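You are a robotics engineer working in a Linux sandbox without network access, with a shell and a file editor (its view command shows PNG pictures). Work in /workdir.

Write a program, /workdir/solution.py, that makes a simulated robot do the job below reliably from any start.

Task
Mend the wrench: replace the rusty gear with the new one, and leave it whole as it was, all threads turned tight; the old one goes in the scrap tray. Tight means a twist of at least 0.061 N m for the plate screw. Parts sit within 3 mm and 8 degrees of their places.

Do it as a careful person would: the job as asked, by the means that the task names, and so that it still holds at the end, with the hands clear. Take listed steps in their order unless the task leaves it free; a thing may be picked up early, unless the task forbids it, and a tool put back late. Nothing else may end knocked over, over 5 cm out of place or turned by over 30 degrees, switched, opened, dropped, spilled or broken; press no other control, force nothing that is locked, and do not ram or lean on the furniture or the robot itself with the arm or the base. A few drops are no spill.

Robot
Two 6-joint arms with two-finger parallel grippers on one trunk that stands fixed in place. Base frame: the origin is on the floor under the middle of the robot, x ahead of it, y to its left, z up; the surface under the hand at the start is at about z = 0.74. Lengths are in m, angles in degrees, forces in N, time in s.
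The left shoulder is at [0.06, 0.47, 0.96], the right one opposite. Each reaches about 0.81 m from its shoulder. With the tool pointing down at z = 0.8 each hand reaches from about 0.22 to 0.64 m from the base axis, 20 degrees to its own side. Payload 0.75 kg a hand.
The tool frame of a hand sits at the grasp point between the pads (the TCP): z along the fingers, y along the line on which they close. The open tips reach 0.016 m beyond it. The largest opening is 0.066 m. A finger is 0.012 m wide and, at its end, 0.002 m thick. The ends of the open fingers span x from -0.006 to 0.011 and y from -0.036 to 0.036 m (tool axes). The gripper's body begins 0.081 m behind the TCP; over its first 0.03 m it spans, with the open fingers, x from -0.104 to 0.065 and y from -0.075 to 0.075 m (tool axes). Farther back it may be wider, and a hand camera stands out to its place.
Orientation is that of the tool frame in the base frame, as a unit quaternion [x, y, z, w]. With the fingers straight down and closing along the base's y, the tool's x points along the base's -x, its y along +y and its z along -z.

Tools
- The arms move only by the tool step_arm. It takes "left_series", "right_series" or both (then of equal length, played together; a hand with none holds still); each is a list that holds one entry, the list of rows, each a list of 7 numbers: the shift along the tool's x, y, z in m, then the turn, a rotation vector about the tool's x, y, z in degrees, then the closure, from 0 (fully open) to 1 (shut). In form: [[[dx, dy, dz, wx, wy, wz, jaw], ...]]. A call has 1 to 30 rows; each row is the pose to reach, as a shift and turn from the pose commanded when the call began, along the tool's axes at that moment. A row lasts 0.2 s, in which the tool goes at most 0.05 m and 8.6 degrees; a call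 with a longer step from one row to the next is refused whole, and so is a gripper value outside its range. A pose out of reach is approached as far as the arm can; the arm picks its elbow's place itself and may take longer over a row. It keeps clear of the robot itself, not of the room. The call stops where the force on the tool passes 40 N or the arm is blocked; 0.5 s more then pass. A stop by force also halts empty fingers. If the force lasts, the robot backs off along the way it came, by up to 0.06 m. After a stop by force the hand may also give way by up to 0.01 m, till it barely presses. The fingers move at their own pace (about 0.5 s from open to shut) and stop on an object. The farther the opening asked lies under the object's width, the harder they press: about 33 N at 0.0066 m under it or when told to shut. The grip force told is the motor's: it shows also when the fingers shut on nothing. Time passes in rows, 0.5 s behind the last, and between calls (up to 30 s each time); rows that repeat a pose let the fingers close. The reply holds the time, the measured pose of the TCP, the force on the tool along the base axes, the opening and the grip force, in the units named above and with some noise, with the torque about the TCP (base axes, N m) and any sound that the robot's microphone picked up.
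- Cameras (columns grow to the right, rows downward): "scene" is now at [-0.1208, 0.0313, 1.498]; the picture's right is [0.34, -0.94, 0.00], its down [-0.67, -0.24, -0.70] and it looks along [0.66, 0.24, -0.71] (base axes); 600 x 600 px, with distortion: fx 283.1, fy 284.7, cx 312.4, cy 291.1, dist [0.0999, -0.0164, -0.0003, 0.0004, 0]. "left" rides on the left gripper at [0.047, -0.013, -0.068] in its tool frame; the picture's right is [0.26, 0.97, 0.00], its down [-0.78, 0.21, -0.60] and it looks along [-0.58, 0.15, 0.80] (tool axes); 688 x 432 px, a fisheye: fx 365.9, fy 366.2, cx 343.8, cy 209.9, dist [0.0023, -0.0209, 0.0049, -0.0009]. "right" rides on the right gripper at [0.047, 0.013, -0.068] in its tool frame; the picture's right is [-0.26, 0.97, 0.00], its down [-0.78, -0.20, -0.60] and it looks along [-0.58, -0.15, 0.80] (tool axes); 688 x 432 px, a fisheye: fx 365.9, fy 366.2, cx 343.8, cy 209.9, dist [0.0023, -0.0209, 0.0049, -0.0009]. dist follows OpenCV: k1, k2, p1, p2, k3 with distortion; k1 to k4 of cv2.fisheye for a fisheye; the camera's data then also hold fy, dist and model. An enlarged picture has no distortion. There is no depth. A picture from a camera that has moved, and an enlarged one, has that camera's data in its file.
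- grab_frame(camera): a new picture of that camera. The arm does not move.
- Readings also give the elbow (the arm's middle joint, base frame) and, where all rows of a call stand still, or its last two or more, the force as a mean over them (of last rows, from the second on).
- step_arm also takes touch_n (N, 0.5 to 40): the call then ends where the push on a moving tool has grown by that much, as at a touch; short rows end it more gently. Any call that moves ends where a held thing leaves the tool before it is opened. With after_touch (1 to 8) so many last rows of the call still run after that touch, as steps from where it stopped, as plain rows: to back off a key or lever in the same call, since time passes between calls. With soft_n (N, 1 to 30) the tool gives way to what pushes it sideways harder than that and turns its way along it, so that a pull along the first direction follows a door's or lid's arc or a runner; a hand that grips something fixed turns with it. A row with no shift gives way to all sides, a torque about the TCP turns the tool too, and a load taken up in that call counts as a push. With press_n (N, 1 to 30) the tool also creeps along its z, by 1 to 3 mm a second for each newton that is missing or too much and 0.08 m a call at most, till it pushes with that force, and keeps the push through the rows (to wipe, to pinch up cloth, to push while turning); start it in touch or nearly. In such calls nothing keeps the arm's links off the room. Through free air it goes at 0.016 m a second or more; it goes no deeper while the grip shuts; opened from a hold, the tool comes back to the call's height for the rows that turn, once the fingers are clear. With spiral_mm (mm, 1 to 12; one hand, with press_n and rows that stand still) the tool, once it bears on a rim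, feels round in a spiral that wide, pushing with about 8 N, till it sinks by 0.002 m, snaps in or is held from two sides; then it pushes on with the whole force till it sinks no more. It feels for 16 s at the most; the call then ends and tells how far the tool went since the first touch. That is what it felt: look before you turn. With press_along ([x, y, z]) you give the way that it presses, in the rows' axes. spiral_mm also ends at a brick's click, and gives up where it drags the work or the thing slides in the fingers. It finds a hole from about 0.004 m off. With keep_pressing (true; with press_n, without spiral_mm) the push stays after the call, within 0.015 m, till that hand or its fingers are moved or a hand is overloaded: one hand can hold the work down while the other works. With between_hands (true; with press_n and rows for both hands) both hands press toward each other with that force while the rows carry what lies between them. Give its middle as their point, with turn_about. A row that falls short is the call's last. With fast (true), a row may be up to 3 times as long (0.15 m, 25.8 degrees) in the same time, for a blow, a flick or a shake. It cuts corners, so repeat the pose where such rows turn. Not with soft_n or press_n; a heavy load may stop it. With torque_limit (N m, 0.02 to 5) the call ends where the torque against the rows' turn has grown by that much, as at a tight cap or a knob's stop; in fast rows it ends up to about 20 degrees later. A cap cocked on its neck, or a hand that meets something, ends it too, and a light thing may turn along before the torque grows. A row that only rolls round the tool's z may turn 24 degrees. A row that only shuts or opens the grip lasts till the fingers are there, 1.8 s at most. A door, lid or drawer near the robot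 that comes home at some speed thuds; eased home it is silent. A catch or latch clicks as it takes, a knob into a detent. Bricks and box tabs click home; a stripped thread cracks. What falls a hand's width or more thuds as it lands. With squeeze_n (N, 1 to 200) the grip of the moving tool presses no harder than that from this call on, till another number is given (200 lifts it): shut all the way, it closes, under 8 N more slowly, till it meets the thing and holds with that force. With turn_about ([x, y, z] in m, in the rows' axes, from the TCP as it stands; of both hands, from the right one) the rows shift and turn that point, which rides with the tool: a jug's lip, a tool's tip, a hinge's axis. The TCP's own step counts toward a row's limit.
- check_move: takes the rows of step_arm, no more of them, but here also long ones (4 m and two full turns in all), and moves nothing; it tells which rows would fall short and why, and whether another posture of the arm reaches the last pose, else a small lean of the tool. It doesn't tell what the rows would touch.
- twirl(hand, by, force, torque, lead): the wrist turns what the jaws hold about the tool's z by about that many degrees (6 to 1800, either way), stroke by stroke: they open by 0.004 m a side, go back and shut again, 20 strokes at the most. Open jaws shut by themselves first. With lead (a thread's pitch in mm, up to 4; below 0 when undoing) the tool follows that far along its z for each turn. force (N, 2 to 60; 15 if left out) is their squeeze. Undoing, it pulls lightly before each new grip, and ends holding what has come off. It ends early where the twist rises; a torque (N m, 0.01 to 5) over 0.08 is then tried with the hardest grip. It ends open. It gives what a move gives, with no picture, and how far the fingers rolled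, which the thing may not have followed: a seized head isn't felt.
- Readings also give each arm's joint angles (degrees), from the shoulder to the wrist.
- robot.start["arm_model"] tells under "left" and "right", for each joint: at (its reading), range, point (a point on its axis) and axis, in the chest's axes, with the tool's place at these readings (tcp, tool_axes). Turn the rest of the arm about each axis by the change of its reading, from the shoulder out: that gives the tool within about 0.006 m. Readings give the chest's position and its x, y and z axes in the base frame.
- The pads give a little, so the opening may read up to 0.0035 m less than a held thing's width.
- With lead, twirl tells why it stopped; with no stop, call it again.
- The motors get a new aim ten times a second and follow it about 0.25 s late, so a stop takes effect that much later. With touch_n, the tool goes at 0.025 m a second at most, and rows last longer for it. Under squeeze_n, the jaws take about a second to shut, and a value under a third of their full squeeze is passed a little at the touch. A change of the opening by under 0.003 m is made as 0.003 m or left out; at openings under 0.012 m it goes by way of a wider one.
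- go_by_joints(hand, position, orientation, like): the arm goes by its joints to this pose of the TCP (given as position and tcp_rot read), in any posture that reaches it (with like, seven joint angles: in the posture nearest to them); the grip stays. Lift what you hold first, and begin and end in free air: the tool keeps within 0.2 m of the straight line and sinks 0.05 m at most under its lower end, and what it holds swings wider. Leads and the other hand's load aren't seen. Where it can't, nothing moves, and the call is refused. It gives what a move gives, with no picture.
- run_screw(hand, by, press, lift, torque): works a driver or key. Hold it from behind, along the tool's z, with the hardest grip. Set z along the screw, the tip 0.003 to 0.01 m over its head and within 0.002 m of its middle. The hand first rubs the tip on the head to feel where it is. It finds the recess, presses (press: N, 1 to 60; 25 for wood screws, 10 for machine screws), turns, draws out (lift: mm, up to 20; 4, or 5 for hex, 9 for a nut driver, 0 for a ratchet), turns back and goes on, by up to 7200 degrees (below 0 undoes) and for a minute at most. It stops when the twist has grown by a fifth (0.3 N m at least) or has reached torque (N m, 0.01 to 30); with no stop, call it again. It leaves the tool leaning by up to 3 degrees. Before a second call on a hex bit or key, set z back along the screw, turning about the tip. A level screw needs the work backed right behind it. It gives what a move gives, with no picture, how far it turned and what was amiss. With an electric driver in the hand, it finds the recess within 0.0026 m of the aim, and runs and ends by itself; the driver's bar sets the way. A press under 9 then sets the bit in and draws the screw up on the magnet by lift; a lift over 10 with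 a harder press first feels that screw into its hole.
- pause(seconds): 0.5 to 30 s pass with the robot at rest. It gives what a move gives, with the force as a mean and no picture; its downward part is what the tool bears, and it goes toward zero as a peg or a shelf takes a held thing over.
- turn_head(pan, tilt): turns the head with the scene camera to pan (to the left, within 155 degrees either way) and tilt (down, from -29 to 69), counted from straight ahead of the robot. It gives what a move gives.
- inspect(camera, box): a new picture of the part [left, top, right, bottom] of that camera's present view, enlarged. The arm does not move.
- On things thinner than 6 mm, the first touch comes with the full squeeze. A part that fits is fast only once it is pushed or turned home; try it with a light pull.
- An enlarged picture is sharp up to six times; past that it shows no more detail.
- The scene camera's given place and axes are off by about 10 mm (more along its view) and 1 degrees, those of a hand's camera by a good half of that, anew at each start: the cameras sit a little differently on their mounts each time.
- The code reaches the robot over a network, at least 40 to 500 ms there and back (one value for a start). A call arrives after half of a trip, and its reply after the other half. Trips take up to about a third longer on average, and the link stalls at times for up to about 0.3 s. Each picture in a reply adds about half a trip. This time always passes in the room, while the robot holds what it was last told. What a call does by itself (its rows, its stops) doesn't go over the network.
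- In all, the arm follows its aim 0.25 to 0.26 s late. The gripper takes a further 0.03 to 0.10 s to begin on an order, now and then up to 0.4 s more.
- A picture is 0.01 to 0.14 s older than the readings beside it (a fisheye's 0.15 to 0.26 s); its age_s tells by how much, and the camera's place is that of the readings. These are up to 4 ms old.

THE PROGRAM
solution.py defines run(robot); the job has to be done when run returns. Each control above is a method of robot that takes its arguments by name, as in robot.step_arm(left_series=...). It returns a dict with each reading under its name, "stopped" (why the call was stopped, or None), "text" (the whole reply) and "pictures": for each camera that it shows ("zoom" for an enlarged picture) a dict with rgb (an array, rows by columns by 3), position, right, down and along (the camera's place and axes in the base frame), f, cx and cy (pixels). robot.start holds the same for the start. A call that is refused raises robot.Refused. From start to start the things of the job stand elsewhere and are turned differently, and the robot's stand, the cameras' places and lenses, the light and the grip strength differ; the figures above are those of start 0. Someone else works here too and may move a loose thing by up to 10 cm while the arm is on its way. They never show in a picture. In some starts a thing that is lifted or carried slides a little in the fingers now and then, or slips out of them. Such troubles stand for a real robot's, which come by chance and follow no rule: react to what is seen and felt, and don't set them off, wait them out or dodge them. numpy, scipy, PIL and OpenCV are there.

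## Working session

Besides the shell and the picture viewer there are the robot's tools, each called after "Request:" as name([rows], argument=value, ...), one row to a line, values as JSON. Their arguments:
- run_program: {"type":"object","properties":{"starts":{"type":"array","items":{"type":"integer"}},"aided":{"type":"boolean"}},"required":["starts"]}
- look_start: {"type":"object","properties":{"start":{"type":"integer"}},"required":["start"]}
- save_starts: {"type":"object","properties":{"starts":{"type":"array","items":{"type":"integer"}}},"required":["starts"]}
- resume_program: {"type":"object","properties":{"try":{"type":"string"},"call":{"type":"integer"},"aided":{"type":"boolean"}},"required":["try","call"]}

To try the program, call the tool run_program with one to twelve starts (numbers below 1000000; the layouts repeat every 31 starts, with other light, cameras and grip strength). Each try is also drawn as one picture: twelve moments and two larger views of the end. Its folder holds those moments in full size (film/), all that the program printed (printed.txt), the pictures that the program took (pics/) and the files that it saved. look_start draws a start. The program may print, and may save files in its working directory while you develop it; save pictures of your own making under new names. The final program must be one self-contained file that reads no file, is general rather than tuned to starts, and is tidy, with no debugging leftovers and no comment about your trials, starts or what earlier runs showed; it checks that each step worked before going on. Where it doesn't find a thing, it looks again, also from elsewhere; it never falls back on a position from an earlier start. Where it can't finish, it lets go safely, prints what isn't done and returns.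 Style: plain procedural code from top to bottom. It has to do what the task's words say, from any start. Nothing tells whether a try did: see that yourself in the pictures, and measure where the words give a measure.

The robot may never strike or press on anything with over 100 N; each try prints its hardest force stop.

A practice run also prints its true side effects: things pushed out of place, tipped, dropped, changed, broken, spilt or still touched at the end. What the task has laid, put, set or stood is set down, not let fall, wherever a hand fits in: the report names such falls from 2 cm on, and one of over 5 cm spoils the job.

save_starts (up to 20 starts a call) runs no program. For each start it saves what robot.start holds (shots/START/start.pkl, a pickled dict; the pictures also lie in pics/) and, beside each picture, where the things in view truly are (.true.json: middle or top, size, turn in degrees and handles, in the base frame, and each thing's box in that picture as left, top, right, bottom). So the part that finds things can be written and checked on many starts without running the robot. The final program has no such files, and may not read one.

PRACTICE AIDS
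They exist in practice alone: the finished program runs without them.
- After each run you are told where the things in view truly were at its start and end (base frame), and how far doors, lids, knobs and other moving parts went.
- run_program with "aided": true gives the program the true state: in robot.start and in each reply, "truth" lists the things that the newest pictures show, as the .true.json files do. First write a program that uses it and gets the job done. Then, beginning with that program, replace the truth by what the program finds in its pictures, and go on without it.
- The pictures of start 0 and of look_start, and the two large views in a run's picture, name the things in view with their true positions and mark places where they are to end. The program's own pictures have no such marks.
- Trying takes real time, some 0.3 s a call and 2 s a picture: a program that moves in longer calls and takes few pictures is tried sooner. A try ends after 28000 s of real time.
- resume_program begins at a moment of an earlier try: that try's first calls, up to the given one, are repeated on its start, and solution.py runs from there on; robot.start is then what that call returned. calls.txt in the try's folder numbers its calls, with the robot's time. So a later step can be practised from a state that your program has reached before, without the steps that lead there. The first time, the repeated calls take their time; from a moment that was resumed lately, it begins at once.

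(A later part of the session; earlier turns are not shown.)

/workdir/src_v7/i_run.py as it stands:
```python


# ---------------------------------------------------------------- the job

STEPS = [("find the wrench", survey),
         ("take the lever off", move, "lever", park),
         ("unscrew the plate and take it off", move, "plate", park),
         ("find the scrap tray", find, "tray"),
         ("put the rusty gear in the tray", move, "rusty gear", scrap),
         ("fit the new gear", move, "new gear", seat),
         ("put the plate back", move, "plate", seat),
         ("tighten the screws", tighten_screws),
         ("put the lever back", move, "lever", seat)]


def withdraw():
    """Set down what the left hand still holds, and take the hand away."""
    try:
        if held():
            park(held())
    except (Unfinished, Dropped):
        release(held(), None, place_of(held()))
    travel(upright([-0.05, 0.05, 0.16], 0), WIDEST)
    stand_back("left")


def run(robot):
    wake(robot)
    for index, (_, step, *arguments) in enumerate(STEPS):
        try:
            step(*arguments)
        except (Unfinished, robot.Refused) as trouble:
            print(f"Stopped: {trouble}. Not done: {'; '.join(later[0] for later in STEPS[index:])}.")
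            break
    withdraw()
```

```bash
cd /workdir; cat src/h_job.py src/i_run.py
```

```text
# ---------------------------------------------------------------- finding and moving things

def pinches(point, yaws, width, fault):
    """Ways to pinch a thing: the pose of the pads on it, its width there, and how poor a hold that is."""
    return [(upright(np.array(point) * MM, yaw), width * MM, fault) for yaw in yaws]


def spots(places, yaw=0):
    return [frame([x * MM, y * MM, 0]) @ yawed(yaw) for x, y in places]


PAD, PLAY = np.array([2, 0, 11]) * MM, 12 * MM
PINCHES = {"lever": [*pinches([0, 0, 7.5], [90], 12.8, 0), *pinches([0, 0, 7.5], [-90, 60, -60, 120, -120], 12.8, 5),
                     *pinches([0, -9, 7], [0, 180], 30.5, 5),
                     *((yawed(yaw) @ frame(UP * 6.5 * MM, turn([tilt * DEG, 0, 0])), 12.5 * MM, 50)
                       for yaw in (-90, 90) for tilt in (-90, 90))],
           "plate": pinches([0, 0, 11], [-90], 34.2, 0) + pinches([0, 0, 11], range(-60, 270, 30), 34.2, 5),
           **dict.fromkeys(GEARS, pinches([0, 0, 43], range(-90, 270, 90), 18.6, 0)
                           + pinches([0, 0, 11], range(0, 360, 10), 43, 5))}
# Where things may be put aside. The plate's screws hang free if it lies on the two rails, or over the board's edge.
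SPOTS = {"lever": spots([(-70, -70), (-65, -105), (-65, -140), (-75, 40), (0, 100)]),
         "plate": [frame(np.array([-80, 148, 8]) * MM), *spots([(-87, 60), (-87, -60), (-87, 0), (-87, 225)], -90)],
         **dict.fromkeys(GEARS, spots([(0, 100), (-75, 55), (60, 100), (-10, 170), (-75, -70)]))}
# How high over its seat a part first meets the wrench.
ENTRIES = {"lever": 10 * MM, "plate": 27 * MM, "new gear": 22 * MM}


def wake(robot):
    cell.robot, cell.reading, cell.board = robot, robot.start, None
    cell.arms = {hand: arm_of(robot.start, hand) for hand in ("left", "right")}
    cell.command = {hand: read_pose(hand) for hand in cell.arms}
    cell.jaw = {hand: 0.0 for hand in cell.arms}
    cell.mount = inverse(read_pose()) @ told_camera(robot.start["pictures"]["left"])
    cell.slack, cell.heard = SLACK.copy(), set()
    cell.places = {"board": (None, frame()), "body": (None, frame())}
    cell.places.update({name: (on, frame(place)) for name, (on, place) in SEATS.items() if name != "new gear"})


def stand_back(hand):
    send(hand, [upright([0.27, 0.42 if hand == "left" else -0.42, 1.0], 0)])


def survey():
    """Find the board, and learn from several views of it where the left hand truly is."""
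    stand_back("right")
    stand_back("left")
    for pan, tilt in ((0, 52), (20, 45), (-20, 45)):
        order("turn_head", pan=pan, tilt=tilt)
        board = find_board()
        if board is not None:
            break
    else:
        raise Unfinished("the work board was not found")
    cell.board = frame(board[:3, 3], turn(UP * turn_vector(board)[2]))
    cell.errors, cell.error_doubt = 0 * ERROR_SIZES, np.diag(ERROR_SIZES ** 2)
    cell.sightings, cell.trim = [], np.zeros(3)
    glide(upright([0, 0.09, 0.16], -90), 50 * MM)
    look_at_fingers()
    set_jaws(WIDEST)
    look()
    for *place, yaw in ((-0.02, 0.09, 0.14, -170), (0, 0.01, 0.11, -90), (-0.02, 0, 0.11, 0), (0, -0.03, 0.095, 90)):
        glide(upright(place, yaw))
        look([0, -0.015, 0.02], 0.07)


def view_from(yaw, place, radius=0.05, doubts=None):
    """Look at a place from one side, with the fingers out of the way."""
    travel(upright([*place[:2], 0.05 + radius], yaw) @ frame([0.015, 0, 0]), WIDEST)
    return look([*place[:2], 0.025], radius, doubts)


def likely_places(name):
    """Where a thing was last, then where the cameras show its tint."""
    if name in cell.places:
        yield middle_of(name)
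    yield from (pose[:3, 3] for pose in patches(name, cell.views[0] if name in cell.places else cell.overview)[:2])
    travel(upright([-0.05, 0.15, 0.2], 0))
    stand_back("left")
    if find_board() is not None:
        yield from (pose[:3, 3] for pose in patches(name, cell.overview)[:3])
    for place in ([-0.03, 0.18], [-0.06, -0.05], [0.06, 0.08]):
        view_from(0, place, 0.15)
        yield from (pose[:3, 3] for pose in patches(name, cell.views[0])[:2])


def make_out(name, place, sides):
    """Look at a place from so many sides at least; returns whether the thing lies there, in any attitude."""
    views, found = [], False
    for yaw in (0, -90, -170, 90):
        if not found:
            view_from(yaw, place, {"tray": 0.09, "plate": 0.07}.get(name, 0.06))
            views.append(cell.views[-1])
            found = len(views) >= sides and recognise(name, place, views[-sides:])
    if not found and name in SEATS:
        guesses = [seat_of(name) @ yawed(yaw) for yaw in range(-30, 60, 15)] + tumbled_guesses(name, views, place)
        found = identify(name, None, guesses, spread(1.5, 4), views)
    if found and name == "lever":
        poses = [place_of(name), place_of(name) @ frame(UP * 13.3 * MM, turn([0, np.pi, 0]))]
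        cell.places[name] = (None, min(poses, key=lambda pose: socket_contrast(pose, views)))
    return found


def find(name, sides=2):
    """Find how a loose thing lies."""
    if not any(make_out(name, place, sides) for place in likely_places(name)):
        raise Unfinished(f"the {name} was not found")
    if name in SEATS and np.linalg.norm(gap(seat_of(name), place_of(name))[:3]) < 1.5 * MM:
        attach(name, SEATS[name][0])


def find_ball(name):
    """Turn a gear's frame so that the detent ball of its drive faces along -y."""
    pose = place_of(name)
    contrasts = np.full(4, np.nan)
    for side in (45, 225, 135, 315):
        yaw = heading(pose) + side
        if abs(roll_for(upright(pose[:3, 3], yaw))) < 170 * DEG and not (contrasts > 0.055).any():
            if name in view_from(yaw, pose[:3, 3], 0.045, {name: flat(1, 1)}):
                contrasts = np.fmax(contrasts, ball_contrasts(name))
    on, pose = cell.places[name]
    cell.places[name] = (on, pose @ yawed(90 * np.argmax(np.nan_to_num(contrasts, nan=0.04))))


def grips_for(name):
    """The ways to grip a thing as it lies, with the jaws closing level; those that hold it squarest come first."""
    grips = []
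    for pinch, size, fault in PINCHES[name]:
        _, across, along, place = (place_of(name) @ pinch)[:3].T
        level, slope = upright(place, heading(place_of(name) @ pinch)), np.arcsin(min(abs(across[2]), 1))
        if slope > 25 * DEG or fault and not is_loose(name):
            continue
        square = np.arctan2(along @ level[:3, 0], along @ level[:3, 2])
        leans = sorted(np.arange(-45, 46, 3) * DEG, key=lambda lean: abs(lean - square))
        tools = [level @ frame(axes=turn([0, lean, 0])) @ frame(-PAD) for lean in leans]
        for lean, tool, lack in zip(leans, tools, lacking(tools, size + PLAY, MM, name)):
            if lack < 4 * MM and within_reach(tool):
                grips.append({"tool": raised(tool, max(lack, 0)), "pinch": pinch, "size": size,
                              "fault": fault + (abs(lean - square) + slope) // (3 * DEG)})
                break
    if not grips:
        raise Unfinished(f"the {name} lies where the fingers cannot grip it")
    return sorted(grips, key=lambda grip: grip["fault"])


def look_at_load():
    """Find how the held thing lies in the fingers."""
    name = held()
    lever = moved_over(cell.places[name][1][:3, 3] - TIPS)
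    doubts = {screw: flat(0.6, 0) for screw in SCREWS if cell.places[screw][0] == name}
    for doubt in (spread([1, 0.2, 1], [0.4, 2, 1]), spread([4, 0.3, 4], [0.6, 8, 2]),
                  spread([8, 0.3, 8], [0.6, 20, 2])):
        if name in look(middle_of(name), 0.05, {name: lever @ doubt @ lever.T, **doubts}):
            return True
    return False


def hangs_straight(within):
    return look_at_load() and cell.places[held()][1][2, 2] < -np.cos(within)


def prepare(name):
    """See how a thing lies and that it is free, and where the tall loose things are that it has to pass."""
    if name == "plate" and not is_loose(name):
        undo_screws()
    for tall in ("tray", "new gear"):
        if tall != name and is_loose(tall):
            find(tall, sides=1)
    if is_loose(name):
        find(name)
        if name == "new gear" and place_of(name)[2, 2] > 0.9:
            find_ball(name)


def take(name):
    """Grip a thing and lift it off what it is on; returns whether the grip is the proper one."""
    for attempt in range(6):
        prepare(name)
        grips = grips_for(name)
        grip = grips[attempt // 2 % len(grips)]
        hold = inverse(place_of(name)) @ grip["tool"]
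        travel(grip["tool"], grip["size"] + PLAY)
        if name not in look(middle_of(name), 0.05, {name: flat(1, 2)}) and is_loose(name):
            continue
        goal, hover, was = place_of(name) @ hold, tool_pose(), cell.places[name]
        centre(goal, 1.5 * MM)
        if lower(goal) or miss(goal)[2] > -2 * MM:
            centre(goal, MM)
            lift(raised(goal, -2 * MM), pace=3 * MM)
            set_jaws(0)
            if abs(opening() - grip["size"]) < 2 * MM:
                take_hold(name, grip["pinch"])
                if draw_off(name, was[0] is None):
                    return grip["fault"] < 2
                cell.places[name] = was
        set_jaws(grip["size"] + PLAY)
        lift(hover)
    raise Unfinished(f"the {name} could not be taken")


def take_hold(name, pinch):
    """Note that the thing is in the hand, squared up between the pads."""
    pose = inverse(tool_pose()) @ place_of(name) @ pinch
    pose = frame(pose[:3, 3] * [1, 0, 1], turn(np.cross(pose[:3, 1], [0, 1, 0])) @ pose[:3, :3])
    cell.places[name], cell.grip, cell.heard = ("hand", pose @ inverse(pinch)), opening(), set()
    cell.places.update({screw: (name, frame(SEATS[screw][1])) for screw in SCREWS if name == "plate"})


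def pull_off():
    """Pull ever harder till the gripped part pops off, while the right hand holds the wrench down by its handle."""
    start, width = tool_pose(), WIDEST
    handle = place_of("body") @ frame([0, -135 * MM, 7 * MM], turn([30 * DEG, 0, 0])) @ upright([0, 0, 0], -90)
    handle = frame((read_pose() - board_pose() @ start)[:3, 3]) @ board_pose() @ handle @ frame(-TIPS)
    try:
        send("right", [raised(handle, 110 * MM), raised(handle, 35 * MM)], width, hold=1)
        for height in np.arange(22, -60, -4) * MM:
            if (read_pose("right") - handle)[2, 3] < 0 or push("right") > 8:
                width = 0
            if push("right") < 17 or cell.jaw["right"] < 1:
                send("right", [raised(handle, height)], width, hold=2)
        for _ in range(16):
            if "pop" not in cell.heard and miss(start)[2] > -6 * MM and not cell.reading["stopped"]:
                steer(start, 0, force=-3.5)
    finally:
        pressing, resting = ((pose - handle)[2, 3] for pose in (cell.command["right"], read_pose("right")))
        send("right", [raised(handle, height) for height in np.linspace(pressing, resting + 2 * MM, 6)], hold=1)
        send("right", [cell.command["right"]], WIDEST, hold=3)
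        send("right", [raised(handle, 110 * MM)])
        stand_back("right")


def draw_off(name, loose):
    """Raise what the fingers have gripped; returns whether it came away."""
    start = tool_pose()
    clear = raised(start, lacking([start], opening())[0] - MARGIN + 5 * MM)
    if name == "lever" and not loose:
        pull_off()
    if lift(clear, force=22 if name in GEARS else 13):
        return True
    lower(start)
    return False


def release(name, on, pose):
    """Let the held thing go, which now lies on the other at this pose, and rise clear of it."""
    cell.places[name] = (on, pose)
    relax()
    set_jaws(cell.grip + PLAY)
    lift(raised(tool_pose(), 8 * MM))


def set_down(name, pose):
    """Stand the held thing, which hangs over this pose, there; returns whether it met the top at the right height."""
    goal = pose @ inverse(cell.places[name][1])
    lower(raised(goal, 4 * MM))
    centre(goal, MM)
    lower(raised(goal, -5 * MM), force=4.5, pace=2 * MM)
    if miss(goal)[2] < -7 * MM:
        return False
    release(name, None, pose)
    return True


def stance(name, spot):
    """The most upright pose in which the hand can stand the held thing at this spot, or None."""
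    hold = cell.places[name][1]
    askew = np.arctan2(hold[0, 2], -hold[2, 2])
    yaws = heading(tool_pose()) + np.array(sorted(range(-180, 180, 30), key=abs))
    for lean in np.linspace(1, 0, 10) * np.clip(askew, -45 * DEG, 45 * DEG):
        hanging = frame(axes=(DOWN @ frame(axes=turn([0, lean, 0])) @ hold)[:3, :3])
        hanging = raised(hanging, -carry(hanging, corners_of(name))[:, 2].min())
        for yaw in [-heading(hanging)] if name == "plate" else yaws:
            pose = spot @ yawed(yaw) @ hanging
            if within_reach(pose @ inverse(hold)) and lacking([pose @ inverse(hold)], opening(), 0)[0] < 2.5 * MM:
                return pose
    return None


def crowding(name, spot):
    """How many of a row of ever wider margins round a thing at this spot hold something else."""
    points = carry(spot, corners_of(name))
    return sum(skyline(points, margin * MM, "board").max() > 0 for margin in (0, 5, 10, 15, 20, 28))


def park(name):
    """Put the held thing aside, where it has room."""
    for spot in sorted(SPOTS[name], key=lambda spot: crowding(name, spot)):
        pose = stance(name, spot)
        if pose is not None:
            travel(pose @ inverse(cell.places[name][1]))
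            look_at_load()
            pose = stance(name, spot)
        if pose is not None and set_down(name, pose):
            return True
    raise Unfinished(f"no free place was found for the {name}")


def scrap(name):
    """Stand the held thing in the tray; returns whether that worked."""
    def floor():
        return frame(carry(place_of("tray"), UP * 4 * MM)) @ yawed(90)

    travel(floor() @ inverse(cell.places[name][1]))
    if not hangs_straight(15 * DEG) or "tray" not in look(middle_of("tray"), 0.12, {"tray": flat(3, 4)}):
        return False
    return set_down(name, floor()) and name in view_from(0, middle_of(name), 0.06, {name: flat(1.5, 2)})


def seat(name):
    """Feed the held part into its place in the wrench, feeling round for the way in; returns whether it sits there."""
    def goal(height, aside=(0, 0)):
        return leaned(seat_of(name) @ frame([*aside, height]) @ inverse(cell.places[name][1]))

    entry = ENTRIES[name]
    travel(goal(entry))
    for aside in np.vstack([[0, 0], [0, 0], disc(0.8 * MM, 6), disc(1.5 * MM, 6)]):
        if not hangs_straight(5 * DEG):
            return False
        lower(goal(entry + 3 * MM, aside))
        centre(goal(0, aside), 0.4 * MM)
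        for height in (entry - 4 * MM, 10 * MM, 0) if name == "plate" else (entry - 4 * MM, 0):
            lower(goal(height - MM, aside), force=4.5, pace=2 * MM)
            centre(goal(0, aside), 0.6 * MM)
        if name == "lever" and miss(goal(0))[2] > -6 * MM:
            for _ in range(16):
                if "snap" not in cell.heard and push() < 33:
                    steer(goal(0, aside), 0, force=3)
        if "snap" in cell.heard if name == "lever" else miss(goal(0))[2] > -1.8 * MM:
            release(name, SEATS[name][0], frame(SEATS[name][1]))
            return sits(name)
        lift(goal(entry + 4 * MM))
    return False


def sits(name):
    """Look whether a part is in its place in the wrench."""
    if name not in view_from(0, middle_of(name), 0.06, {name: flat(0.5, 1)}):
        attach(name, None)
        find(name)
    return not is_loose(name)


def move(name, put):
    """Take a thing and put it somewhere. If it slips out of the fingers or lies askew in them, begin again."""
    for _ in range(12):
        try:
            if take(name) and put(name):
                return
            if held():
                park(name)
        except Dropped:
            cell.places[name] = (None, frame(place_of(name)[:3, 3] * [1, 1, 0]) @ yawed(heading(place_of(name))))
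            glide(raised(tool_pose(), CLEAR))
    raise Unfinished(f"the {name} could not be moved")


def in_tray(name):
    return "tray" in cell.places and np.linalg.norm((middle_of(name) - middle_of("tray"))[:2]) < 45 * MM


def scrap_gear():
    """Put the rusty gear in the tray. If it has slipped in there and cannot be gripped, it may stay as it lies."""
    try:
        move("rusty gear", scrap)
    except Unfinished:
        if held() or not in_tray("rusty gear"):
            raise


# ---------------------------------------------------------------- the screws

PITCH, THREAD, TIGHT = 0.7 * MM, 5.1 * MM, 0.061
SCREW_OPENING, STROKE_HEIGHT, STROKE = 16 * MM, 49.9 * MM, 255


def inspect_screws():
    """Find, from two sides or more, how the screws and the pawl's stem stand."""
    views, unseen = [], SCREWS
    for yaw in (0, 90, -170, 45):
        travel(upright([0, -0.045, 0.088], yaw) @ frame([0.015, 0, 0]), WIDEST)
        if "plate" in look([0, -0.042, 0.036], 0.035, {"plate": flat(0.5, 0.7)}):
            views.append(cell.views[-1])
        if len(views) > 1:
            identify("pawl", "body", [frame(STEM) @ yawed(yaw) for yaw in (-10, 0, 10)], flat(0.7, 4), views)
            unseen = [name for name in unseen
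                      if not identify(name, "plate", screw_guesses(name), spread(0.8, 4), views[-2:])]
        if not unseen:
            return
    raise Unfinished(f"the {unseen[0]} is not in its hole")


def screw_guesses(name):
    """The poses of a screw that stands in its hole, leans in it, or leans on its rim."""
    hole = SEATS[name][1]
    leanings = ((2, 7.3, 10, 6), (2, 7.3, 20, 10), (3.7, 12.5, 13, 6), (3.7, 12.5, 26, 10), (3.7, 12.5, 39, 14))
    return [*(frame(hole + UP * height * MM) for height in (0, 2.5, 5, 8.5)),
            *(frame(hole - UP * depth * MM, turn([*axis, 0])) @ frame(UP * length * MM)
              for depth, length, lean, count in leanings for axis in disc(lean * DEG, count))]


def height_of(name):
    """How far a screw's head stands over the plate."""
    return (cell.places[name][1][:3, 3] - SEATS[name][1])[2]


def lean_of(name):
    """How far a screw's head stands aside from its hole."""
    return (carry(place_of(name), UP * 2 * MM) - seat_of(name)[:3, 3])[:2]


def is_perched(name):
    """Whether a screw's tip has missed the mouth of its thread."""
    return carry(place_of(name), -UP * 12.5 * MM)[2] > BODY_TOP - 1.8 * MM


def screw_grip(name, wrist, height):
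    """The pose of the tool that holds a screw's head with the wrist rolled to this angle."""
    place = np.r_[carry(place_of("body"), SEATS[name][1])[:2], height]
    return leaned(upright(place, wrist - roll_for(upright(place, 0)) / DEG) @ frame([-2 * MM, 0, 0]))


def reach_screw(name, sense):
    """Bring the open fingers round a screw's head, ready to turn it in this sense; returns whether they got there.

    The jaws will shut along the arm's reach, the way in which the hand is least steady.
    """
    goal = screw_grip(name, 90 * sense, STROKE_HEIGHT)
    if np.linalg.norm(miss(goal)[:2]) > 10 * MM or miss(goal)[2] < -15 * MM:
        travel(raised(goal, 24 * MM), SCREW_OPENING + 2 * np.linalg.norm(lean_of(name)))
    else:
        lift(screw_grip(name, read_angles()[5] / DEG, STROKE_HEIGHT + 5 * MM))
        roll(read_angles()[5] / DEG - 90 * sense, SCREW_OPENING)
    for _ in range(3):
        centre(goal, 1.5 * MM)
        if miss(goal)[2] > -0.8 * MM or push() > 9:
            break
        lower(goal, pace=2.5 * MM)
    return miss(goal)[2] > -2 * MM


def stroke(name, sense, **options):
    """Take a new grip on a screw's head and turn it; returns whether it went freely all the way."""
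    if not reach_screw(name, sense):
        return False
    free = not roll(sense * STROKE, 0, **options) and 5 * MM < opening() < 9 * MM
    set_jaws(SCREW_OPENING)
    return free


def stand_up(name):
    """Pinch a screw that leans on the rim of its hole upright, so that it drops in."""
    lean = lean_of(name)
    wrist = (roll_for(upright(seat_of(name)[:3, 3], np.arctan2(lean[1], lean[0]) / DEG + 90)) / DEG + 90) % 180 - 90
    goal = screw_grip(name, wrist, 55 * MM)
    travel(raised(goal, 16 * MM), SCREW_OPENING + 2 * np.linalg.norm(lean))
    centre(goal, MM)
    lower(goal, pace=2.5 * MM)
    centre(goal)
    set_jaws(0)
    set_jaws(SCREW_OPENING)


def straighten_screws():
    """Stand both screws upright in their holes; returns whether they are."""
    for _ in range(8):
        inspect_screws()
        perched = [name for name in SCREWS if is_perched(name)]
        if not perched:
            return True
        stand_up(perched[0])
    return False


def undo_screws():
    """Turn both screws out of their threads; they stay standing in the plate."""
    owed = dict.fromkeys(SCREWS, THREAD)
    for _ in range(9):
        straighten_screws()
        fast = [name for name in SCREWS if owed[name] > 0 or height_of(name) < THREAD - 0.9 * MM]
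        if not fast:
            return
        for name in fast:
            owed[name] = THREAD + 0.3 * MM - min(height_of(name), 4.6 * MM)
            while owed[name] > 0 and stroke(name, -1):
                owed[name] -= PITCH * STROKE / 360
    raise Unfinished("the plate's screws did not come loose")


def drive_home(name):
    """Run a screw down till, twice in a row, it stops the hand or the fingers slip off it."""
    free = []
    while len(free) < 14 and free[-2:] != [False, False]:
        free.append(stroke(name, 1, torque_limit=0.04))


def twists(count, width):
    """Set the jaws and roll on in so many small steps; returns the torque read against each."""
    set_jaws(width)
    torques = []
    for _ in range(count):
        play("left", [[0, 0, 0, 0, 0, 2.5], [0, 0, 0, 0, 0, 5]], cell.command["left"] @ yawed(5))
        torques.append(-read_pose()[:3, 2] @ cell.reading["left_wrist_torque"])
    return torques


def twist_borne(name):
    """Twist a screw on slowly till the fingers slip; returns the most that it bore, less the wrist's own friction."""
    if not reach_screw(name, 1):
        return 0
    return np.convolve(twists(14, 0), np.ones(4) / 4).max() - np.mean(twists(6, SCREW_OPENING))


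def tighten_screws():
    """Drive both screws home, till each sits on the plate and has twice borne the twist that counts as tight."""
    proofs = dict.fromkeys(SCREWS, 0)
    for _ in range(7):
        if not straighten_screws():
            move("plate", seat)
            continue
        proofs.update({name: 0 for name in SCREWS if height_of(name) > 1.2 * MM})
        loose = [name for name in SCREWS if proofs[name] < 2]
        if not loose:
            return
        for name in loose:
            drive_home(name)
            for _ in range(3):
                if proofs[name] < 2 and twist_borne(name) >= TIGHT:
                    proofs[name] += 1
    print("Not done: a plate screw has not borne the full twist.")


# ---------------------------------------------------------------- the job

STEPS = [("take the lever off", move, "lever", park),
         ("unscrew the plate and take it off", move, "plate", park),
         ("put the rusty gear in the tray", scrap_gear),
         ("fit the new gear", move, "new gear", seat),
         ("put the plate back", move, "plate", seat),
         ("tighten the screws", tighten_screws),
         ("put the lever back", move, "lever", seat)]


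def withdraw():
    """Set down what the left hand still holds, and take the hand away."""
    try:
        if held():
            park(held())
    except (Unfinished, Dropped):
        release(held(), None, place_of(held()))
    travel(upright([-0.05, 0.05, 0.16], 0), WIDEST)
    stand_back("left")


def run(robot):
    wake(robot)
    steps = list(STEPS)
    for _ in range(3):
        try:
            survey()
            while steps:
                _, step, *arguments = steps[0]
                step(*arguments)
                del steps[0]
        except (Unfinished, robot.Refused) as trouble:
            print(f"Trouble: {trouble}.")
        if cell.board is not None:
            withdraw()
        if not steps:
            return
    print(f"Not done: {'; '.join(words for words, *_ in steps)}.")
```

```bash
cd /workdir; sed -i 's/return (blue > 1.3 \* red) \& (green > 1.1 \* red) \& (blue > 40)/return (blue > 1.22 * red) \& (green > 1.05 * red) \& (blue > 40)/' src/g_eye.py; grep -n "blue > 1.22" src/g_eye.py; cat dev/x20.py; cat dev/mk.py; cat dev/common.py | head -80; cat dev/st.sh; ls runs | sed 's/.*_start//' | sort -n | uniq | tr '\n' ' '
```

```text
23:    return (blue > 1.22 * red) & (green > 1.05 * red) & (blue > 40)
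def run(robot): whole(robot)
import sys,glob,base64,zlib,pickle
# usage: mk.py experiment.py [checkpoint.pkl ...]
src=''.join(open(f).read() for f in sorted(glob.glob('/workdir/src/*.py')))
src+=open('/workdir/dev/devkit.py').read()
B={}
for f in sys.argv[2:]:
    b=open(f,'rb').read(); n,d=pickle.loads(b); print(f,'resume at call',n,'t',d['reading']['t'])
    B[d['reading']['t']]=base64.b64encode(zlib.compress(b)).decode()
src+='BLOBS = %r\n'%B
src+=open('/workdir/dev/common.py').read()+open(sys.argv[1]).read()
open('/workdir/solution.py','w').write(src); compile(src,'s','exec')
def step(tag): log('=====',tag,'t',cell.reading['t'],'slack',cell.slack/DEG); checkpoint(tag)
TAGS=['survey','lever','plate','rusty','gear','covered','tight','done','check']
def whole(robot, until=None):
    first=0
    if BLOBS:
        restore(robot); first=TAGS.index(cell.step)+1
    else: wake(Spy(robot))
    try:
        for cell.step,(_,f,*a) in list(zip(TAGS,[('',survey)]+STEPS))[first:TAGS.index(until)+1 if until else None]:
            globals()[f.__name__](*[globals()[x.__name__] if callable(x) else x for x in a]); step(cell.step)
        if not until: withdraw()
        return True
    except Exception as e:
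        import traceback; log(traceback.format_exc()); print('FAILED in', cell.step, repr(e)); truth(); snap()
    pickle.dump(DEV.rec, open('rec.pkl', 'wb'))

def true_of(name, cam='left'):
    key={'lever':'red reversing lever','plate':'ratchet cover plate','new gear':'gear','rusty gear':'rusty gear'}[name]
    T=cell.robot.grab_frame(camera=cam).get('truth') or []
    return next((t for t in T if t['name']==key), None)
def let_slip(name, at, heading, height=70):
    """Carry the held thing over `at` (mm) along heading, and let it go there."""
    d=np.array([np.cos(heading*DEG),np.sin(heading*DEG),0]); P=place_of(name).copy()
    low=min(carry(place_of(n),corners_of(n))[:,2].min() for n in cell.places if bottom_of(n)=='hand')
    T=frame(np.r_[np.array(at)*MM-P[:2,3],height*MM-low])@tool_pose()
    travel(frame(-.04*d)@T) if height>=70 else glide(frame(-.04*d)@T)
    centre(frame(-.04*d)@T,2*MM)
    C=cell.command['left']; v=C[:3,:3].T@board_pose()[:3,:3]@d
    jaw=1-(opening()+5*MM)/WIDEST
    rows=[[*map(float,v*.022*(i+1)),0,0,0,1.0 if i<2 else jaw] for i in range(4)]
    order('step_arm',left_series=[rows]); cell.command['left']=C@frame(v*.088); cell.jaw['left']=jaw
    log('SLIP',name,at,heading)
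def record(name,tag,place):
    views=[]
    for yaw in (0,-90,-170,90):
        view_from(yaw,place,.07 if name=='plate' else .06); views.append(cell.views)
    T=cell.robot.grab_frame(camera='left').get('truth')
    pickle.dump(dict(name=name,views=views,truth=T,cell={k:v for k,v in vars(cell).items() if k not in ('robot','pictures','views','overview')}),open(f'drop_{tag}.pkl','wb'))
DEV.slip=None
_play=play
def play(hand, rows, end, **o):
    if hand=='left' and held() and DEV.slip is not None and not o:
        name=held(); T=tool_pose(); P=[(T@frame(r[:3],turn(np.array(r[3:])*DEG))@cell.places[name][1])[:3,3] for r in rows]
        if DEV.origin is None: DEV.origin=place_of(name)[:3,3]
        far=[np.linalg.norm((p-DEV.origin)[:2]) if DEV.slip>0 else p[2]-DEV.origin[2] for p in P]
        k=next((i for i,d in enumerate(far) if d>abs(DEV.slip)*MM),None)
        if k is not None and cell.jaw['right']==0:
            DEV.slip=None; log('SLIP',name,(P[k]/MM).round())
            jaw=1-(opening()+5*MM)/WIDEST; R=[list(map(float,r)) for r in (list(rows)+[rows[-1]]*3)[:k+3]]
            order('step_arm',left_series=[[[*r,1.0 if i<=k else jaw] for i,r in enumerate(R)]+[[*R[-1],jaw]]+[[*R[-1],1.0]]*2])
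            cell.command['left']=cell.command['left']@frame(R[-1][:3],turn(np.array(R[-1][3:])*DEG)); state('slipped')
            if opening()<cell.grip-4*MM: raise Dropped
            return None
    return _play(hand, rows, end, **o)
def trial(name, put, slip):
    DEV.slip,DEV.origin=slip,None; DEV.limit=DEV.calls+500; DEV.stops=0
    try:
        scrap_gear() if put=='scrap' else move(name,globals()[put])
        step('%s_%s_%d'%(name.split()[0],put,DEV.calls)); return True
    except Exception as e:
        import traceback; log(traceback.format_exc()); print('FAILED', name, put, slip, DEV.calls, repr(e)); snap(); checkpoint('fail_%d'%DEV.calls)
        if held(): raise
for d in /workdir/runs/$1_start*; do r=$(basename $d); echo -n "$r: "; python3 /workdir/dev/sm.py $r | tr -d '\n' | sed -E 's/ (tray|NEW|OLD|plate|lever)<[^>]*>//g; s/ [A-Za-z]+\?(<[^>]*>)?/?/g; s/ (near|far)<([^,]*),[^>]*>/ \2/g; s/ hand<[^>]*>/h/g; s/ \[[0-9]+\](release|pull_off|find_ball|park|scrap)\([A-Za-z]*\)//g; s/ =[a-z]+ t[0-9.]+/ |/g; s/ F1[0-9]//g; s/drive_home//g; s/take//g; s/ STOP\[slip\]X/S/g'; echo; done
0 1 2 3 4 5 6 7 8 9 10 11 12 13 14 15 16 17 18 19 35 36 37 38 39 40 43 47 93 94 95 96 97 98 99 100 101 102 103 104 
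```

```bash
cd /workdir; cp -r src src_v9; python3 dev/mk.py dev/x20.py; wc -l solution.py
```

```text
1884 solution.py
```

Request:
run_program(starts=[70,71,72,73,74,75,76,77,78,79,80,81], aided=true)

```text
start 70: the program ran to its end; ended at 1661 s after 1005 calls; force stops 0; side effects: none; picture: runs/042_start70/film.png
truly, at the start (base frame, m): gear middle [0.277, 0.077, 0.779], turned -113.0 degrees; ratchet cover plate middle [0.365, 0.07, 0.786], turned -90.0 degrees; plate screw middle [0.353, 0.038, 0.78], turned -90.0 degrees; plate screw middle [0.377, 0.038, 0.78], turned -90.0 degrees; red reversing lever middle [0.365, 0.05, 0.791], turned -90.0 degrees; rusty gear middle [0.365, 0.088, 0.785], turned -90.0 degrees; scrap tray top [0.44, 0.303, 0.756], turned -90.0 degrees; wrench body middle [0.365, -0.031, 0.766], turned -90.0 degrees; blue work board middle [0.4, 0.018, 0.767], turned -90.0 degrees; scrap tray middle [0.44, 0.303, 0.766], turned -90.0 degrees; yellow t-handle hex key middle [0.42, -0.277, 0.811], turned -90.0 degrees; wrench leaflet middle [0.726, 0.123, 0.873], turned -83.0 degrees
truly, at the end (base frame, m): gear middle [0.365, 0.088, 0.785], turned -90.0 degrees; ratchet cover plate middle [0.365, 0.07, 0.786], turned -90.0 degrees; plate screw middle [0.353, 0.039, 0.78], turned 179.0 degrees; plate screw middle [0.377, 0.039, 0.78], turned 37.0 degrees; red reversing lever middle [0.365, 0.05, 0.791], turned -90.0 degrees; rusty gear middle [0.441, 0.304, 0.783], turned 0.0 degrees; scrap tray top [0.441, 0.303, 0.756], turned -90.0 degrees; yellow t-handle hex key middle [0.42, -0.277, 0.811], turned -90.0 degrees; scrap tray middle [0.441, 0.303, 0.766], turned -90.0 degrees

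start 71: the program ran to its end; ended at 1094 s after 679 calls; force stops 0; side effects: none; picture: runs/042_start71/film.png
truly, at the start (base frame, m): gear middle [0.327, 0.16, 0.779], turned -102.0 degrees; ratchet cover plate middle [0.415, 0.07, 0.786], turned -90.0 degrees; plate screw middle [0.403, 0.038, 0.78], turned -90.0 degrees; plate screw middle [0.427, 0.038, 0.78], turned -90.0 degrees; red reversing lever middle [0.415, 0.05, 0.791], turned -90.0 degrees; rusty gear middle [0.415, 0.088, 0.785], turned -90.0 degrees; scrap tray top [0.49, 0.303, 0.756], turned -90.0 degrees; wrench body middle [0.415, -0.031, 0.766], turned -90.0 degrees; yellow t-handle hex key middle [0.47, -0.277, 0.811], turned -90.0 degrees; blue work board middle [0.45, 0.018, 0.767], turned -90.0 degrees; scrap tray middle [0.49, 0.303, 0.766], turned -90.0 degrees
truly, at the end (base frame, m): ratchet pawl middle [0.415, 0.059, 0.776], turned -90.0 degrees; gear middle [0.415, 0.089, 0.785], turned -90.0 degrees; ratchet cover plate middle [0.414, 0.07, 0.786], turned -91.0 degrees; plate screw middle [0.403, 0.038, 0.785], turned 84.0 degrees; plate screw middle [0.496, -0.014, 0.755], turned -107.0 degrees; red reversing lever middle [0.346, 0.009, 0.758], turned -89.0 degrees; rusty gear middle [0.491, 0.303, 0.783], turned 0.0 degrees; scrap tray top [0.49, 0.303, 0.756], turned -90.0 degrees; wrench body middle [0.415, -0.031, 0.766], turned -90.0 degrees; blue work board middle [0.45, 0.018, 0.767], turned -90.0 degrees; yellow t-handle hex key middle [0.47, -0.277, 0.811], turned -90.0 degrees; scrap tray middle [0.49, 0.303, 0.766], turned -90.0 degrees; wrench leaflet middle [0.767, 0.056, 0.873], turned -81.0 degrees
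FAILED in tight Unfinished('the far screw is not in its hole')

start 72: the program ran to its end; ended at 1965 s after 1169 calls; force stops 0; side effects: none; picture: runs/042_start72/film.png
truly, at the start (base frame, m): gear middle [0.551, 0.071, 0.779], turned 65.0 degrees; ratchet cover plate middle [0.465, 0.07, 0.786], turned -90.0 degrees; plate screw middle [0.453, 0.038, 0.78], turned -90.0 degrees; red reversing lever middle [0.465, 0.05, 0.791], turned -90.0 degrees; rusty gear middle [0.465, 0.088, 0.785], turned -90.0 degrees; scrap tray top [0.54, 0.303, 0.756], turned -90.0 degrees; wrench body middle [0.465, -0.031, 0.766], turned -90.0 degrees; yellow t-handle hex key middle [0.52, -0.277, 0.811], turned -90.0 degrees; blue work board middle [0.5, 0.018, 0.767], turned -90.0 degrees; scrap tray middle [0.54, 0.303, 0.766], turned -90.0 degrees
truly, at the end (base frame, m): gear middle [0.465, 0.089, 0.785], turned -90.0 degrees; ratchet cover plate middle [0.465, 0.071, 0.786], turned -91.0 degrees; plate screw middle [0.453, 0.039, 0.78], turned 140.0 degrees; plate screw middle [0.477, 0.039, 0.78], turned 86.0 degrees; red reversing lever middle [0.465, 0.051, 0.791], turned -91.0 degrees; rusty gear middle [0.541, 0.303, 0.783], turned 0.0 degrees; scrap tray top [0.54, 0.304, 0.756], turned -90.0 degrees; yellow t-handle hex key middle [0.521, -0.276, 0.811], turned -90.0 degrees; scrap tray middle [0.54, 0.304, 0.766], turned -90.0 degrees

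start 73: the program ran to its end; ended at 1493 s after 989 calls; force stops 0; side effects: none; picture: runs/042_start73/film.png
truly, at the start (base frame, m): gear middle [0.329, 0.141, 0.779], turned -127.0 degrees; ratchet cover plate middle [0.415, 0.07, 0.786], turned -90.0 degrees; plate screw middle [0.403, 0.038, 0.78], turned -90.0 degrees; plate screw middle [0.427, 0.038, 0.78], turned -90.0 degrees; red reversing lever middle [0.415, 0.05, 0.791], turned -90.0 degrees; rusty gear middle [0.415, 0.088, 0.785], turned -90.0 degrees; scrap tray top [0.49, 0.303, 0.756], turned -90.0 degrees; wrench body middle [0.415, -0.031, 0.766], turned -90.0 degrees; blue work board middle [0.45, 0.018, 0.767], turned -90.0 degrees; yellow t-handle hex key middle [0.47, -0.277, 0.811], turned -90.0 degrees; scrap tray middle [0.49, 0.303, 0.766], turned -90.0 degrees
truly, at the end (base frame, m): gear middle [0.415, 0.088, 0.785], turned -90.0 degrees; ratchet cover plate middle [0.415, 0.07, 0.786], turned -90.0 degrees; plate screw middle [0.403, 0.039, 0.78], turned 146.0 degrees; plate screw middle [0.427, 0.039, 0.78], turned -27.0 degrees; red reversing lever middle [0.415, 0.051, 0.791], turned -88.0 degrees; rusty gear middle [0.49, 0.303, 0.783], turned 0.0 degrees; scrap tray top [0.49, 0.303, 0.756], turned -90.0 degrees; yellow t-handle hex key middle [0.47, -0.277, 0.811], turned -90.0 degrees; scrap tray middle [0.49, 0.303, 0.766], turned -90.0 degrees

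start 74: the program ran to its end; ended at 1738 s after 1105 calls; force stops 0; side effects: none; picture: runs/042_start74/film.png
truly, at the start (base frame, m): gear middle [0.506, 0.095, 0.779], turned 12.0 degrees; ratchet cover plate middle [0.415, 0.07, 0.786], turned -90.0 degrees; plate screw middle [0.403, 0.038, 0.78], turned -90.0 degrees; plate screw middle [0.427, 0.038, 0.78], turned -90.0 degrees; red reversing lever middle [0.415, 0.05, 0.791], turned -90.0 degrees; rusty gear middle [0.415, 0.088, 0.785], turned -90.0 degrees; scrap tray top [0.49, 0.303, 0.756], turned -90.0 degrees; wrench body middle [0.415, -0.031, 0.766], turned -90.0 degrees; blue work board middle [0.45, 0.018, 0.767], turned -90.0 degrees; yellow t-handle hex key middle [0.47, -0.277, 0.811], turned -90.0 degrees; scrap tray middle [0.49, 0.303, 0.766], turned -90.0 degrees; wrench leaflet middle [0.737, 0.012, 0.873], turned -89.0 degrees
truly, at the end (base frame, m): gear middle [0.415, 0.088, 0.785], turned -90.0 degrees; ratchet cover plate middle [0.415, 0.07, 0.786], turned -91.0 degrees; plate screw middle [0.403, 0.039, 0.78], turned 26.0 degrees; plate screw middle [0.427, 0.039, 0.78], turned 38.0 degrees; red reversing lever middle [0.416, 0.05, 0.791], turned -90.0 degrees; rusty gear middle [0.492, 0.301, 0.783], turned 0.0 degrees; scrap tray top [0.49, 0.303, 0.756], turned -90.0 degrees; yellow t-handle hex key middle [0.47, -0.277, 0.811], turned -90.0 degrees; scrap tray middle [0.49, 0.303, 0.766], turned -90.0 degrees

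start 75: the program ran to its end; ended at 1127 s after 698 calls; force stops 0; side effects: none; picture: runs/042_start75/film.png
truly, at the start (base frame, m): gear middle [0.387, 0.147, 0.779], turned -130.0 degrees; ratchet cover plate middle [0.465, 0.07, 0.786], turned -90.0 degrees; red reversing lever middle [0.465, 0.05, 0.791], turned -90.0 degrees; rusty gear middle [0.465, 0.088, 0.785], turned -90.0 degrees; scrap tray top [0.54, 0.303, 0.756], turned -90.0 degrees; wrench body middle [0.465, -0.031, 0.766], turned -90.0 degrees; yellow t-handle hex key middle [0.52, -0.277, 0.811], turned -90.0 degrees; blue work board middle [0.5, 0.018, 0.767], turned -90.0 degrees; scrap tray middle [0.54, 0.303, 0.766], turned -90.0 degrees
truly, at the end (base frame, m): ratchet pawl middle [0.465, 0.059, 0.776], turned -90.0 degrees; gear middle [0.465, 0.089, 0.785], turned -90.0 degrees; ratchet cover plate middle [0.465, 0.07, 0.786], turned -90.0 degrees; plate screw middle [0.477, 0.037, 0.785], turned 148.0 degrees; red reversing lever middle [0.396, 0.009, 0.758], turned -90.0 degrees; rusty gear middle [0.539, 0.304, 0.783], turned 0.0 degrees; scrap tray top [0.54, 0.303, 0.756], turned -90.0 degrees; wrench body middle [0.465, -0.03, 0.766], turned -90.0 degrees; blue work board middle [0.5, 0.018, 0.767], turned -90.0 degrees; scrap tray middle [0.54, 0.303, 0.766], turned -90.0 degrees; yellow t-handle hex key middle [0.52, -0.277, 0.811], turned -90.0 degrees; wrench leaflet middle [0.805, 0.135, 0.873], turned -94.0 degrees
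FAILED in tight Unfinished('the near screw is not in its hole')

start 76: the program ran to its end; ended at 1502 s after 1007 calls; force stops 0; side effects: none; picture: runs/042_start76/film.png
truly, at the start (base frame, m): gear middle [0.323, 0.143, 0.779], turned 152.0 degrees; ratchet cover plate middle [0.415, 0.07, 0.786], turned -90.0 degrees; plate screw middle [0.403, 0.038, 0.78], turned -90.0 degrees; red reversing lever middle [0.415, 0.05, 0.791], turned -90.0 degrees; rusty gear middle [0.415, 0.088, 0.785], turned -90.0 degrees; scrap tray top [0.479, 0.277, 0.756], turned 90.0 degrees; wrench body middle [0.415, -0.031, 0.766], turned -90.0 degrees; yellow t-handle hex key middle [0.47, -0.277, 0.811], turned -90.0 degrees; blue work board middle [0.45, 0.018, 0.767], turned -90.0 degrees; scrap tray middle [0.479, 0.277, 0.766], turned 90.0 degrees
truly, at the end (base frame, m): gear middle [0.415, 0.089, 0.785], turned -90.0 degrees; ratchet cover plate middle [0.415, 0.071, 0.786], turned -90.0 degrees; plate screw middle [0.402, 0.039, 0.78], turned 25.0 degrees; plate screw middle [0.426, 0.039, 0.78], turned 29.0 degrees; red reversing lever middle [0.414, 0.051, 0.791], turned -92.0 degrees; rusty gear middle [0.48, 0.277, 0.783], turned -1.0 degrees; scrap tray top [0.479, 0.277, 0.756], turned 90.0 degrees; yellow t-handle hex key middle [0.47, -0.277, 0.811], turned -90.0 degrees; scrap tray middle [0.479, 0.277, 0.766], turned 90.0 degrees

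start 77: the program ran to its end; ended at 1375 s after 665 calls; force stops 0; side effects: none; picture: runs/042_start77/film.png
truly, at the start (base frame, m): gear middle [0.505, 0.048, 0.779], turned 18.0 degrees; ratchet cover plate middle [0.415, 0.07, 0.786], turned -90.0 degrees; plate screw middle [0.403, 0.038, 0.78], turned -90.0 degrees; plate screw middle [0.427, 0.038, 0.78], turned -90.0 degrees; red reversing lever middle [0.415, 0.05, 0.791], turned -90.0 degrees; rusty gear middle [0.415, 0.088, 0.785], turned -90.0 degrees; scrap tray top [0.49, 0.303, 0.756], turned -90.0 degrees; scrap tray middle [0.49, 0.303, 0.766], turned -90.0 degrees; wrench body middle [0.415, -0.031, 0.766], turned -90.0 degrees; yellow t-handle hex key middle [0.47, -0.277, 0.811], turned -90.0 degrees; blue work board middle [0.45, 0.018, 0.767], turned -90.0 degrees
truly, at the end (base frame, m): ratchet pawl middle [0.415, 0.06, 0.776], turned -90.0 degrees; gear middle [0.505, 0.048, 0.779], turned 18.0 degrees; ratchet cover plate middle [0.365, 0.174, 0.763], turned -90.0 degrees; plate screw middle [0.353, 0.142, 0.76], turned 30.0 degrees; plate screw middle [0.392, 0.138, 0.76], turned 164.0 degrees; red reversing lever middle [0.346, 0.009, 0.758], turned -89.0 degrees; rusty gear middle [0.415, 0.089, 0.785], turned -90.0 degrees; scrap tray top [0.49, 0.303, 0.756], turned -90.0 degrees; blue work board middle [0.45, 0.018, 0.767], turned -90.0 degrees; wrench body middle [0.415, -0.03, 0.766], turned -90.0 degrees; scrap tray middle [0.49, 0.303, 0.766], turned -90.0 degrees; yellow t-handle hex key middle [0.47, -0.277, 0.811], turned -90.0 degrees; wrench leaflet middle [0.779, 0.155, 0.873], turned -101.0 degrees
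FAILED in plate Unfinished('the plate could not be taken')

start 78: the program ran to its end; ended at 1499 s after 941 calls; force stops 0; side effects: none; picture: runs/042_start78/film.png
truly, at the start (base frame, m): gear middle [0.307, 0.082, 0.779], turned 159.0 degrees; ratchet cover plate middle [0.415, 0.07, 0.786], turned -90.0 degrees; plate screw middle [0.403, 0.038, 0.78], turned -90.0 degrees; plate screw middle [0.427, 0.038, 0.78], turned -90.0 degrees; red reversing lever middle [0.415, 0.05, 0.791], turned -90.0 degrees; rusty gear middle [0.415, 0.088, 0.785], turned -90.0 degrees; scrap tray top [0.49, 0.303, 0.756], turned -90.0 degrees; wrench body middle [0.415, -0.031, 0.766], turned -90.0 degrees; blue work board middle [0.45, 0.018, 0.767], turned -90.0 degrees; yellow t-handle hex key middle [0.47, -0.277, 0.811], turned -90.0 degrees; scrap tray middle [0.49, 0.303, 0.766], turned -90.0 degrees
truly, at the end (base frame, m): gear middle [0.416, 0.088, 0.785], turned -90.0 degrees; ratchet cover plate middle [0.416, 0.07, 0.786], turned -92.0 degrees; plate screw middle [0.403, 0.039, 0.78], turned 142.0 degrees; plate screw middle [0.427, 0.039, 0.78], turned 128.0 degrees; red reversing lever middle [0.416, 0.05, 0.791], turned -90.0 degrees; rusty gear middle [0.492, 0.303, 0.783], turned 0.0 degrees; scrap tray top [0.491, 0.303, 0.756], turned -90.0 degrees; yellow t-handle hex key middle [0.47, -0.277, 0.811], turned -90.0 degrees; scrap tray middle [0.491, 0.303, 0.766], turned -90.0 degrees

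start 79: the program ran to its end; ended at 1555 s after 989 calls; force stops 0; side effects: none; picture: runs/042_start79/film.png
truly, at the start (base frame, m): gear middle [0.345, 0.226, 0.779], turned 7.0 degrees; ratchet cover plate middle [0.415, 0.07, 0.786], turned -90.0 degrees; plate screw middle [0.403, 0.038, 0.78], turned -90.0 degrees; plate screw middle [0.427, 0.038, 0.78], turned -90.0 degrees; red reversing lever middle [0.415, 0.05, 0.791], turned -90.0 degrees; rusty gear middle [0.415, 0.088, 0.785], turned -90.0 degrees; scrap tray top [0.49, 0.303, 0.756], turned -90.0 degrees; wrench body middle [0.415, -0.031, 0.766], turned -90.0 degrees; blue work board middle [0.45, 0.018, 0.767], turned -90.0 degrees; scrap tray middle [0.49, 0.303, 0.766], turned -90.0 degrees; yellow t-handle hex key middle [0.47, -0.277, 0.811], turned -90.0 degrees; wrench leaflet middle [0.745, 0.018, 0.873], turned -90.0 degrees
truly, at the end (base frame, m): gear middle [0.415, 0.088, 0.785], turned -90.0 degrees; ratchet cover plate middle [0.415, 0.07, 0.786], turned -90.0 degrees; plate screw middle [0.403, 0.039, 0.78], turned 144.0 degrees; plate screw middle [0.427, 0.039, 0.78], turned 139.0 degrees; red reversing lever middle [0.415, 0.05, 0.791], turned -91.0 degrees; rusty gear middle [0.49, 0.304, 0.783], turned 0.0 degrees; scrap tray top [0.49, 0.303, 0.756], turned -90.0 degrees; yellow t-handle hex key middle [0.47, -0.276, 0.811], turned -90.0 degrees; scrap tray middle [0.49, 0.303, 0.766], turned -90.0 degrees

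start 80: the program ran to its end; ended at 1636 s after 1110 calls; force stops 0; side effects: none; picture: runs/042_start80/film.png
truly, at the start (base frame, m): gear middle [0.373, 0.175, 0.779], turned -180.0 degrees; ratchet cover plate middle [0.415, 0.07, 0.786], turned -90.0 degrees; plate screw middle [0.403, 0.038, 0.78], turned -90.0 degrees; red reversing lever middle [0.415, 0.05, 0.791], turned -90.0 degrees; rusty gear middle [0.415, 0.088, 0.785], turned -90.0 degrees; scrap tray top [0.49, 0.303, 0.756], turned -90.0 degrees; wrench body middle [0.415, -0.031, 0.766], turned -90.0 degrees; blue work board middle [0.45, 0.018, 0.767], turned -90.0 degrees; yellow t-handle hex key middle [0.47, -0.277, 0.811], turned -90.0 degrees; scrap tray middle [0.49, 0.303, 0.766], turned -90.0 degrees
truly, at the end (base frame, m): gear middle [0.415, 0.088, 0.785], turned -90.0 degrees; ratchet cover plate middle [0.414, 0.071, 0.786], turned -91.0 degrees; plate screw middle [0.402, 0.039, 0.78], turned 42.0 degrees; plate screw middle [0.426, 0.039, 0.78], turned 46.0 degrees; red reversing lever middle [0.414, 0.051, 0.791], turned -91.0 degrees; rusty gear middle [0.492, 0.302, 0.783], turned 0.0 degrees; scrap tray top [0.49, 0.303, 0.756], turned -90.0 degrees; yellow t-handle hex key middle [0.47, -0.277, 0.811], turned -90.0 degrees; scrap tray middle [0.49, 0.303, 0.766], turned -90.0 degrees

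start 81: the program ran to its end; ended at 1721 s after 989 calls; force stops 0; side effects: none; picture: runs/042_start81/film.png
truly, at the start (base frame, m): gear middle [0.307, 0.048, 0.779], turned 114.0 degrees; ratchet cover plate middle [0.415, 0.07, 0.786], turned -90.0 degrees; plate screw middle [0.403, 0.038, 0.78], turned -90.0 degrees; plate screw middle [0.427, 0.038, 0.78], turned -90.0 degrees; red reversing lever middle [0.415, 0.05, 0.791], turned -90.0 degrees; rusty gear middle [0.415, 0.088, 0.785], turned -90.0 degrees; scrap tray top [0.49, 0.303, 0.756], turned -90.0 degrees; wrench body middle [0.415, -0.031, 0.766], turned -90.0 degrees; scrap tray middle [0.49, 0.303, 0.766], turned -90.0 degrees; blue work board middle [0.45, 0.018, 0.767], turned -90.0 degrees; yellow t-handle hex key middle [0.47, -0.277, 0.811], turned -90.0 degrees
truly, at the end (base frame, m): gear middle [0.415, 0.087, 0.785], turned -90.0 degrees; ratchet cover plate middle [0.416, 0.069, 0.786], turned -90.0 degrees; plate screw middle [0.403, 0.038, 0.78], turned 131.0 degrees; plate screw middle [0.427, 0.038, 0.78], turned 130.0 degrees; red reversing lever middle [0.415, 0.049, 0.791], turned -91.0 degrees; rusty gear middle [0.492, 0.302, 0.783], turned 0.0 degrees; scrap tray top [0.49, 0.303, 0.756], turned -90.0 degrees; yellow t-handle hex key middle [0.471, -0.277, 0.811], turned -90.0 degrees; scrap tray middle [0.49, 0.303, 0.766], turned -90.0 degrees
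```

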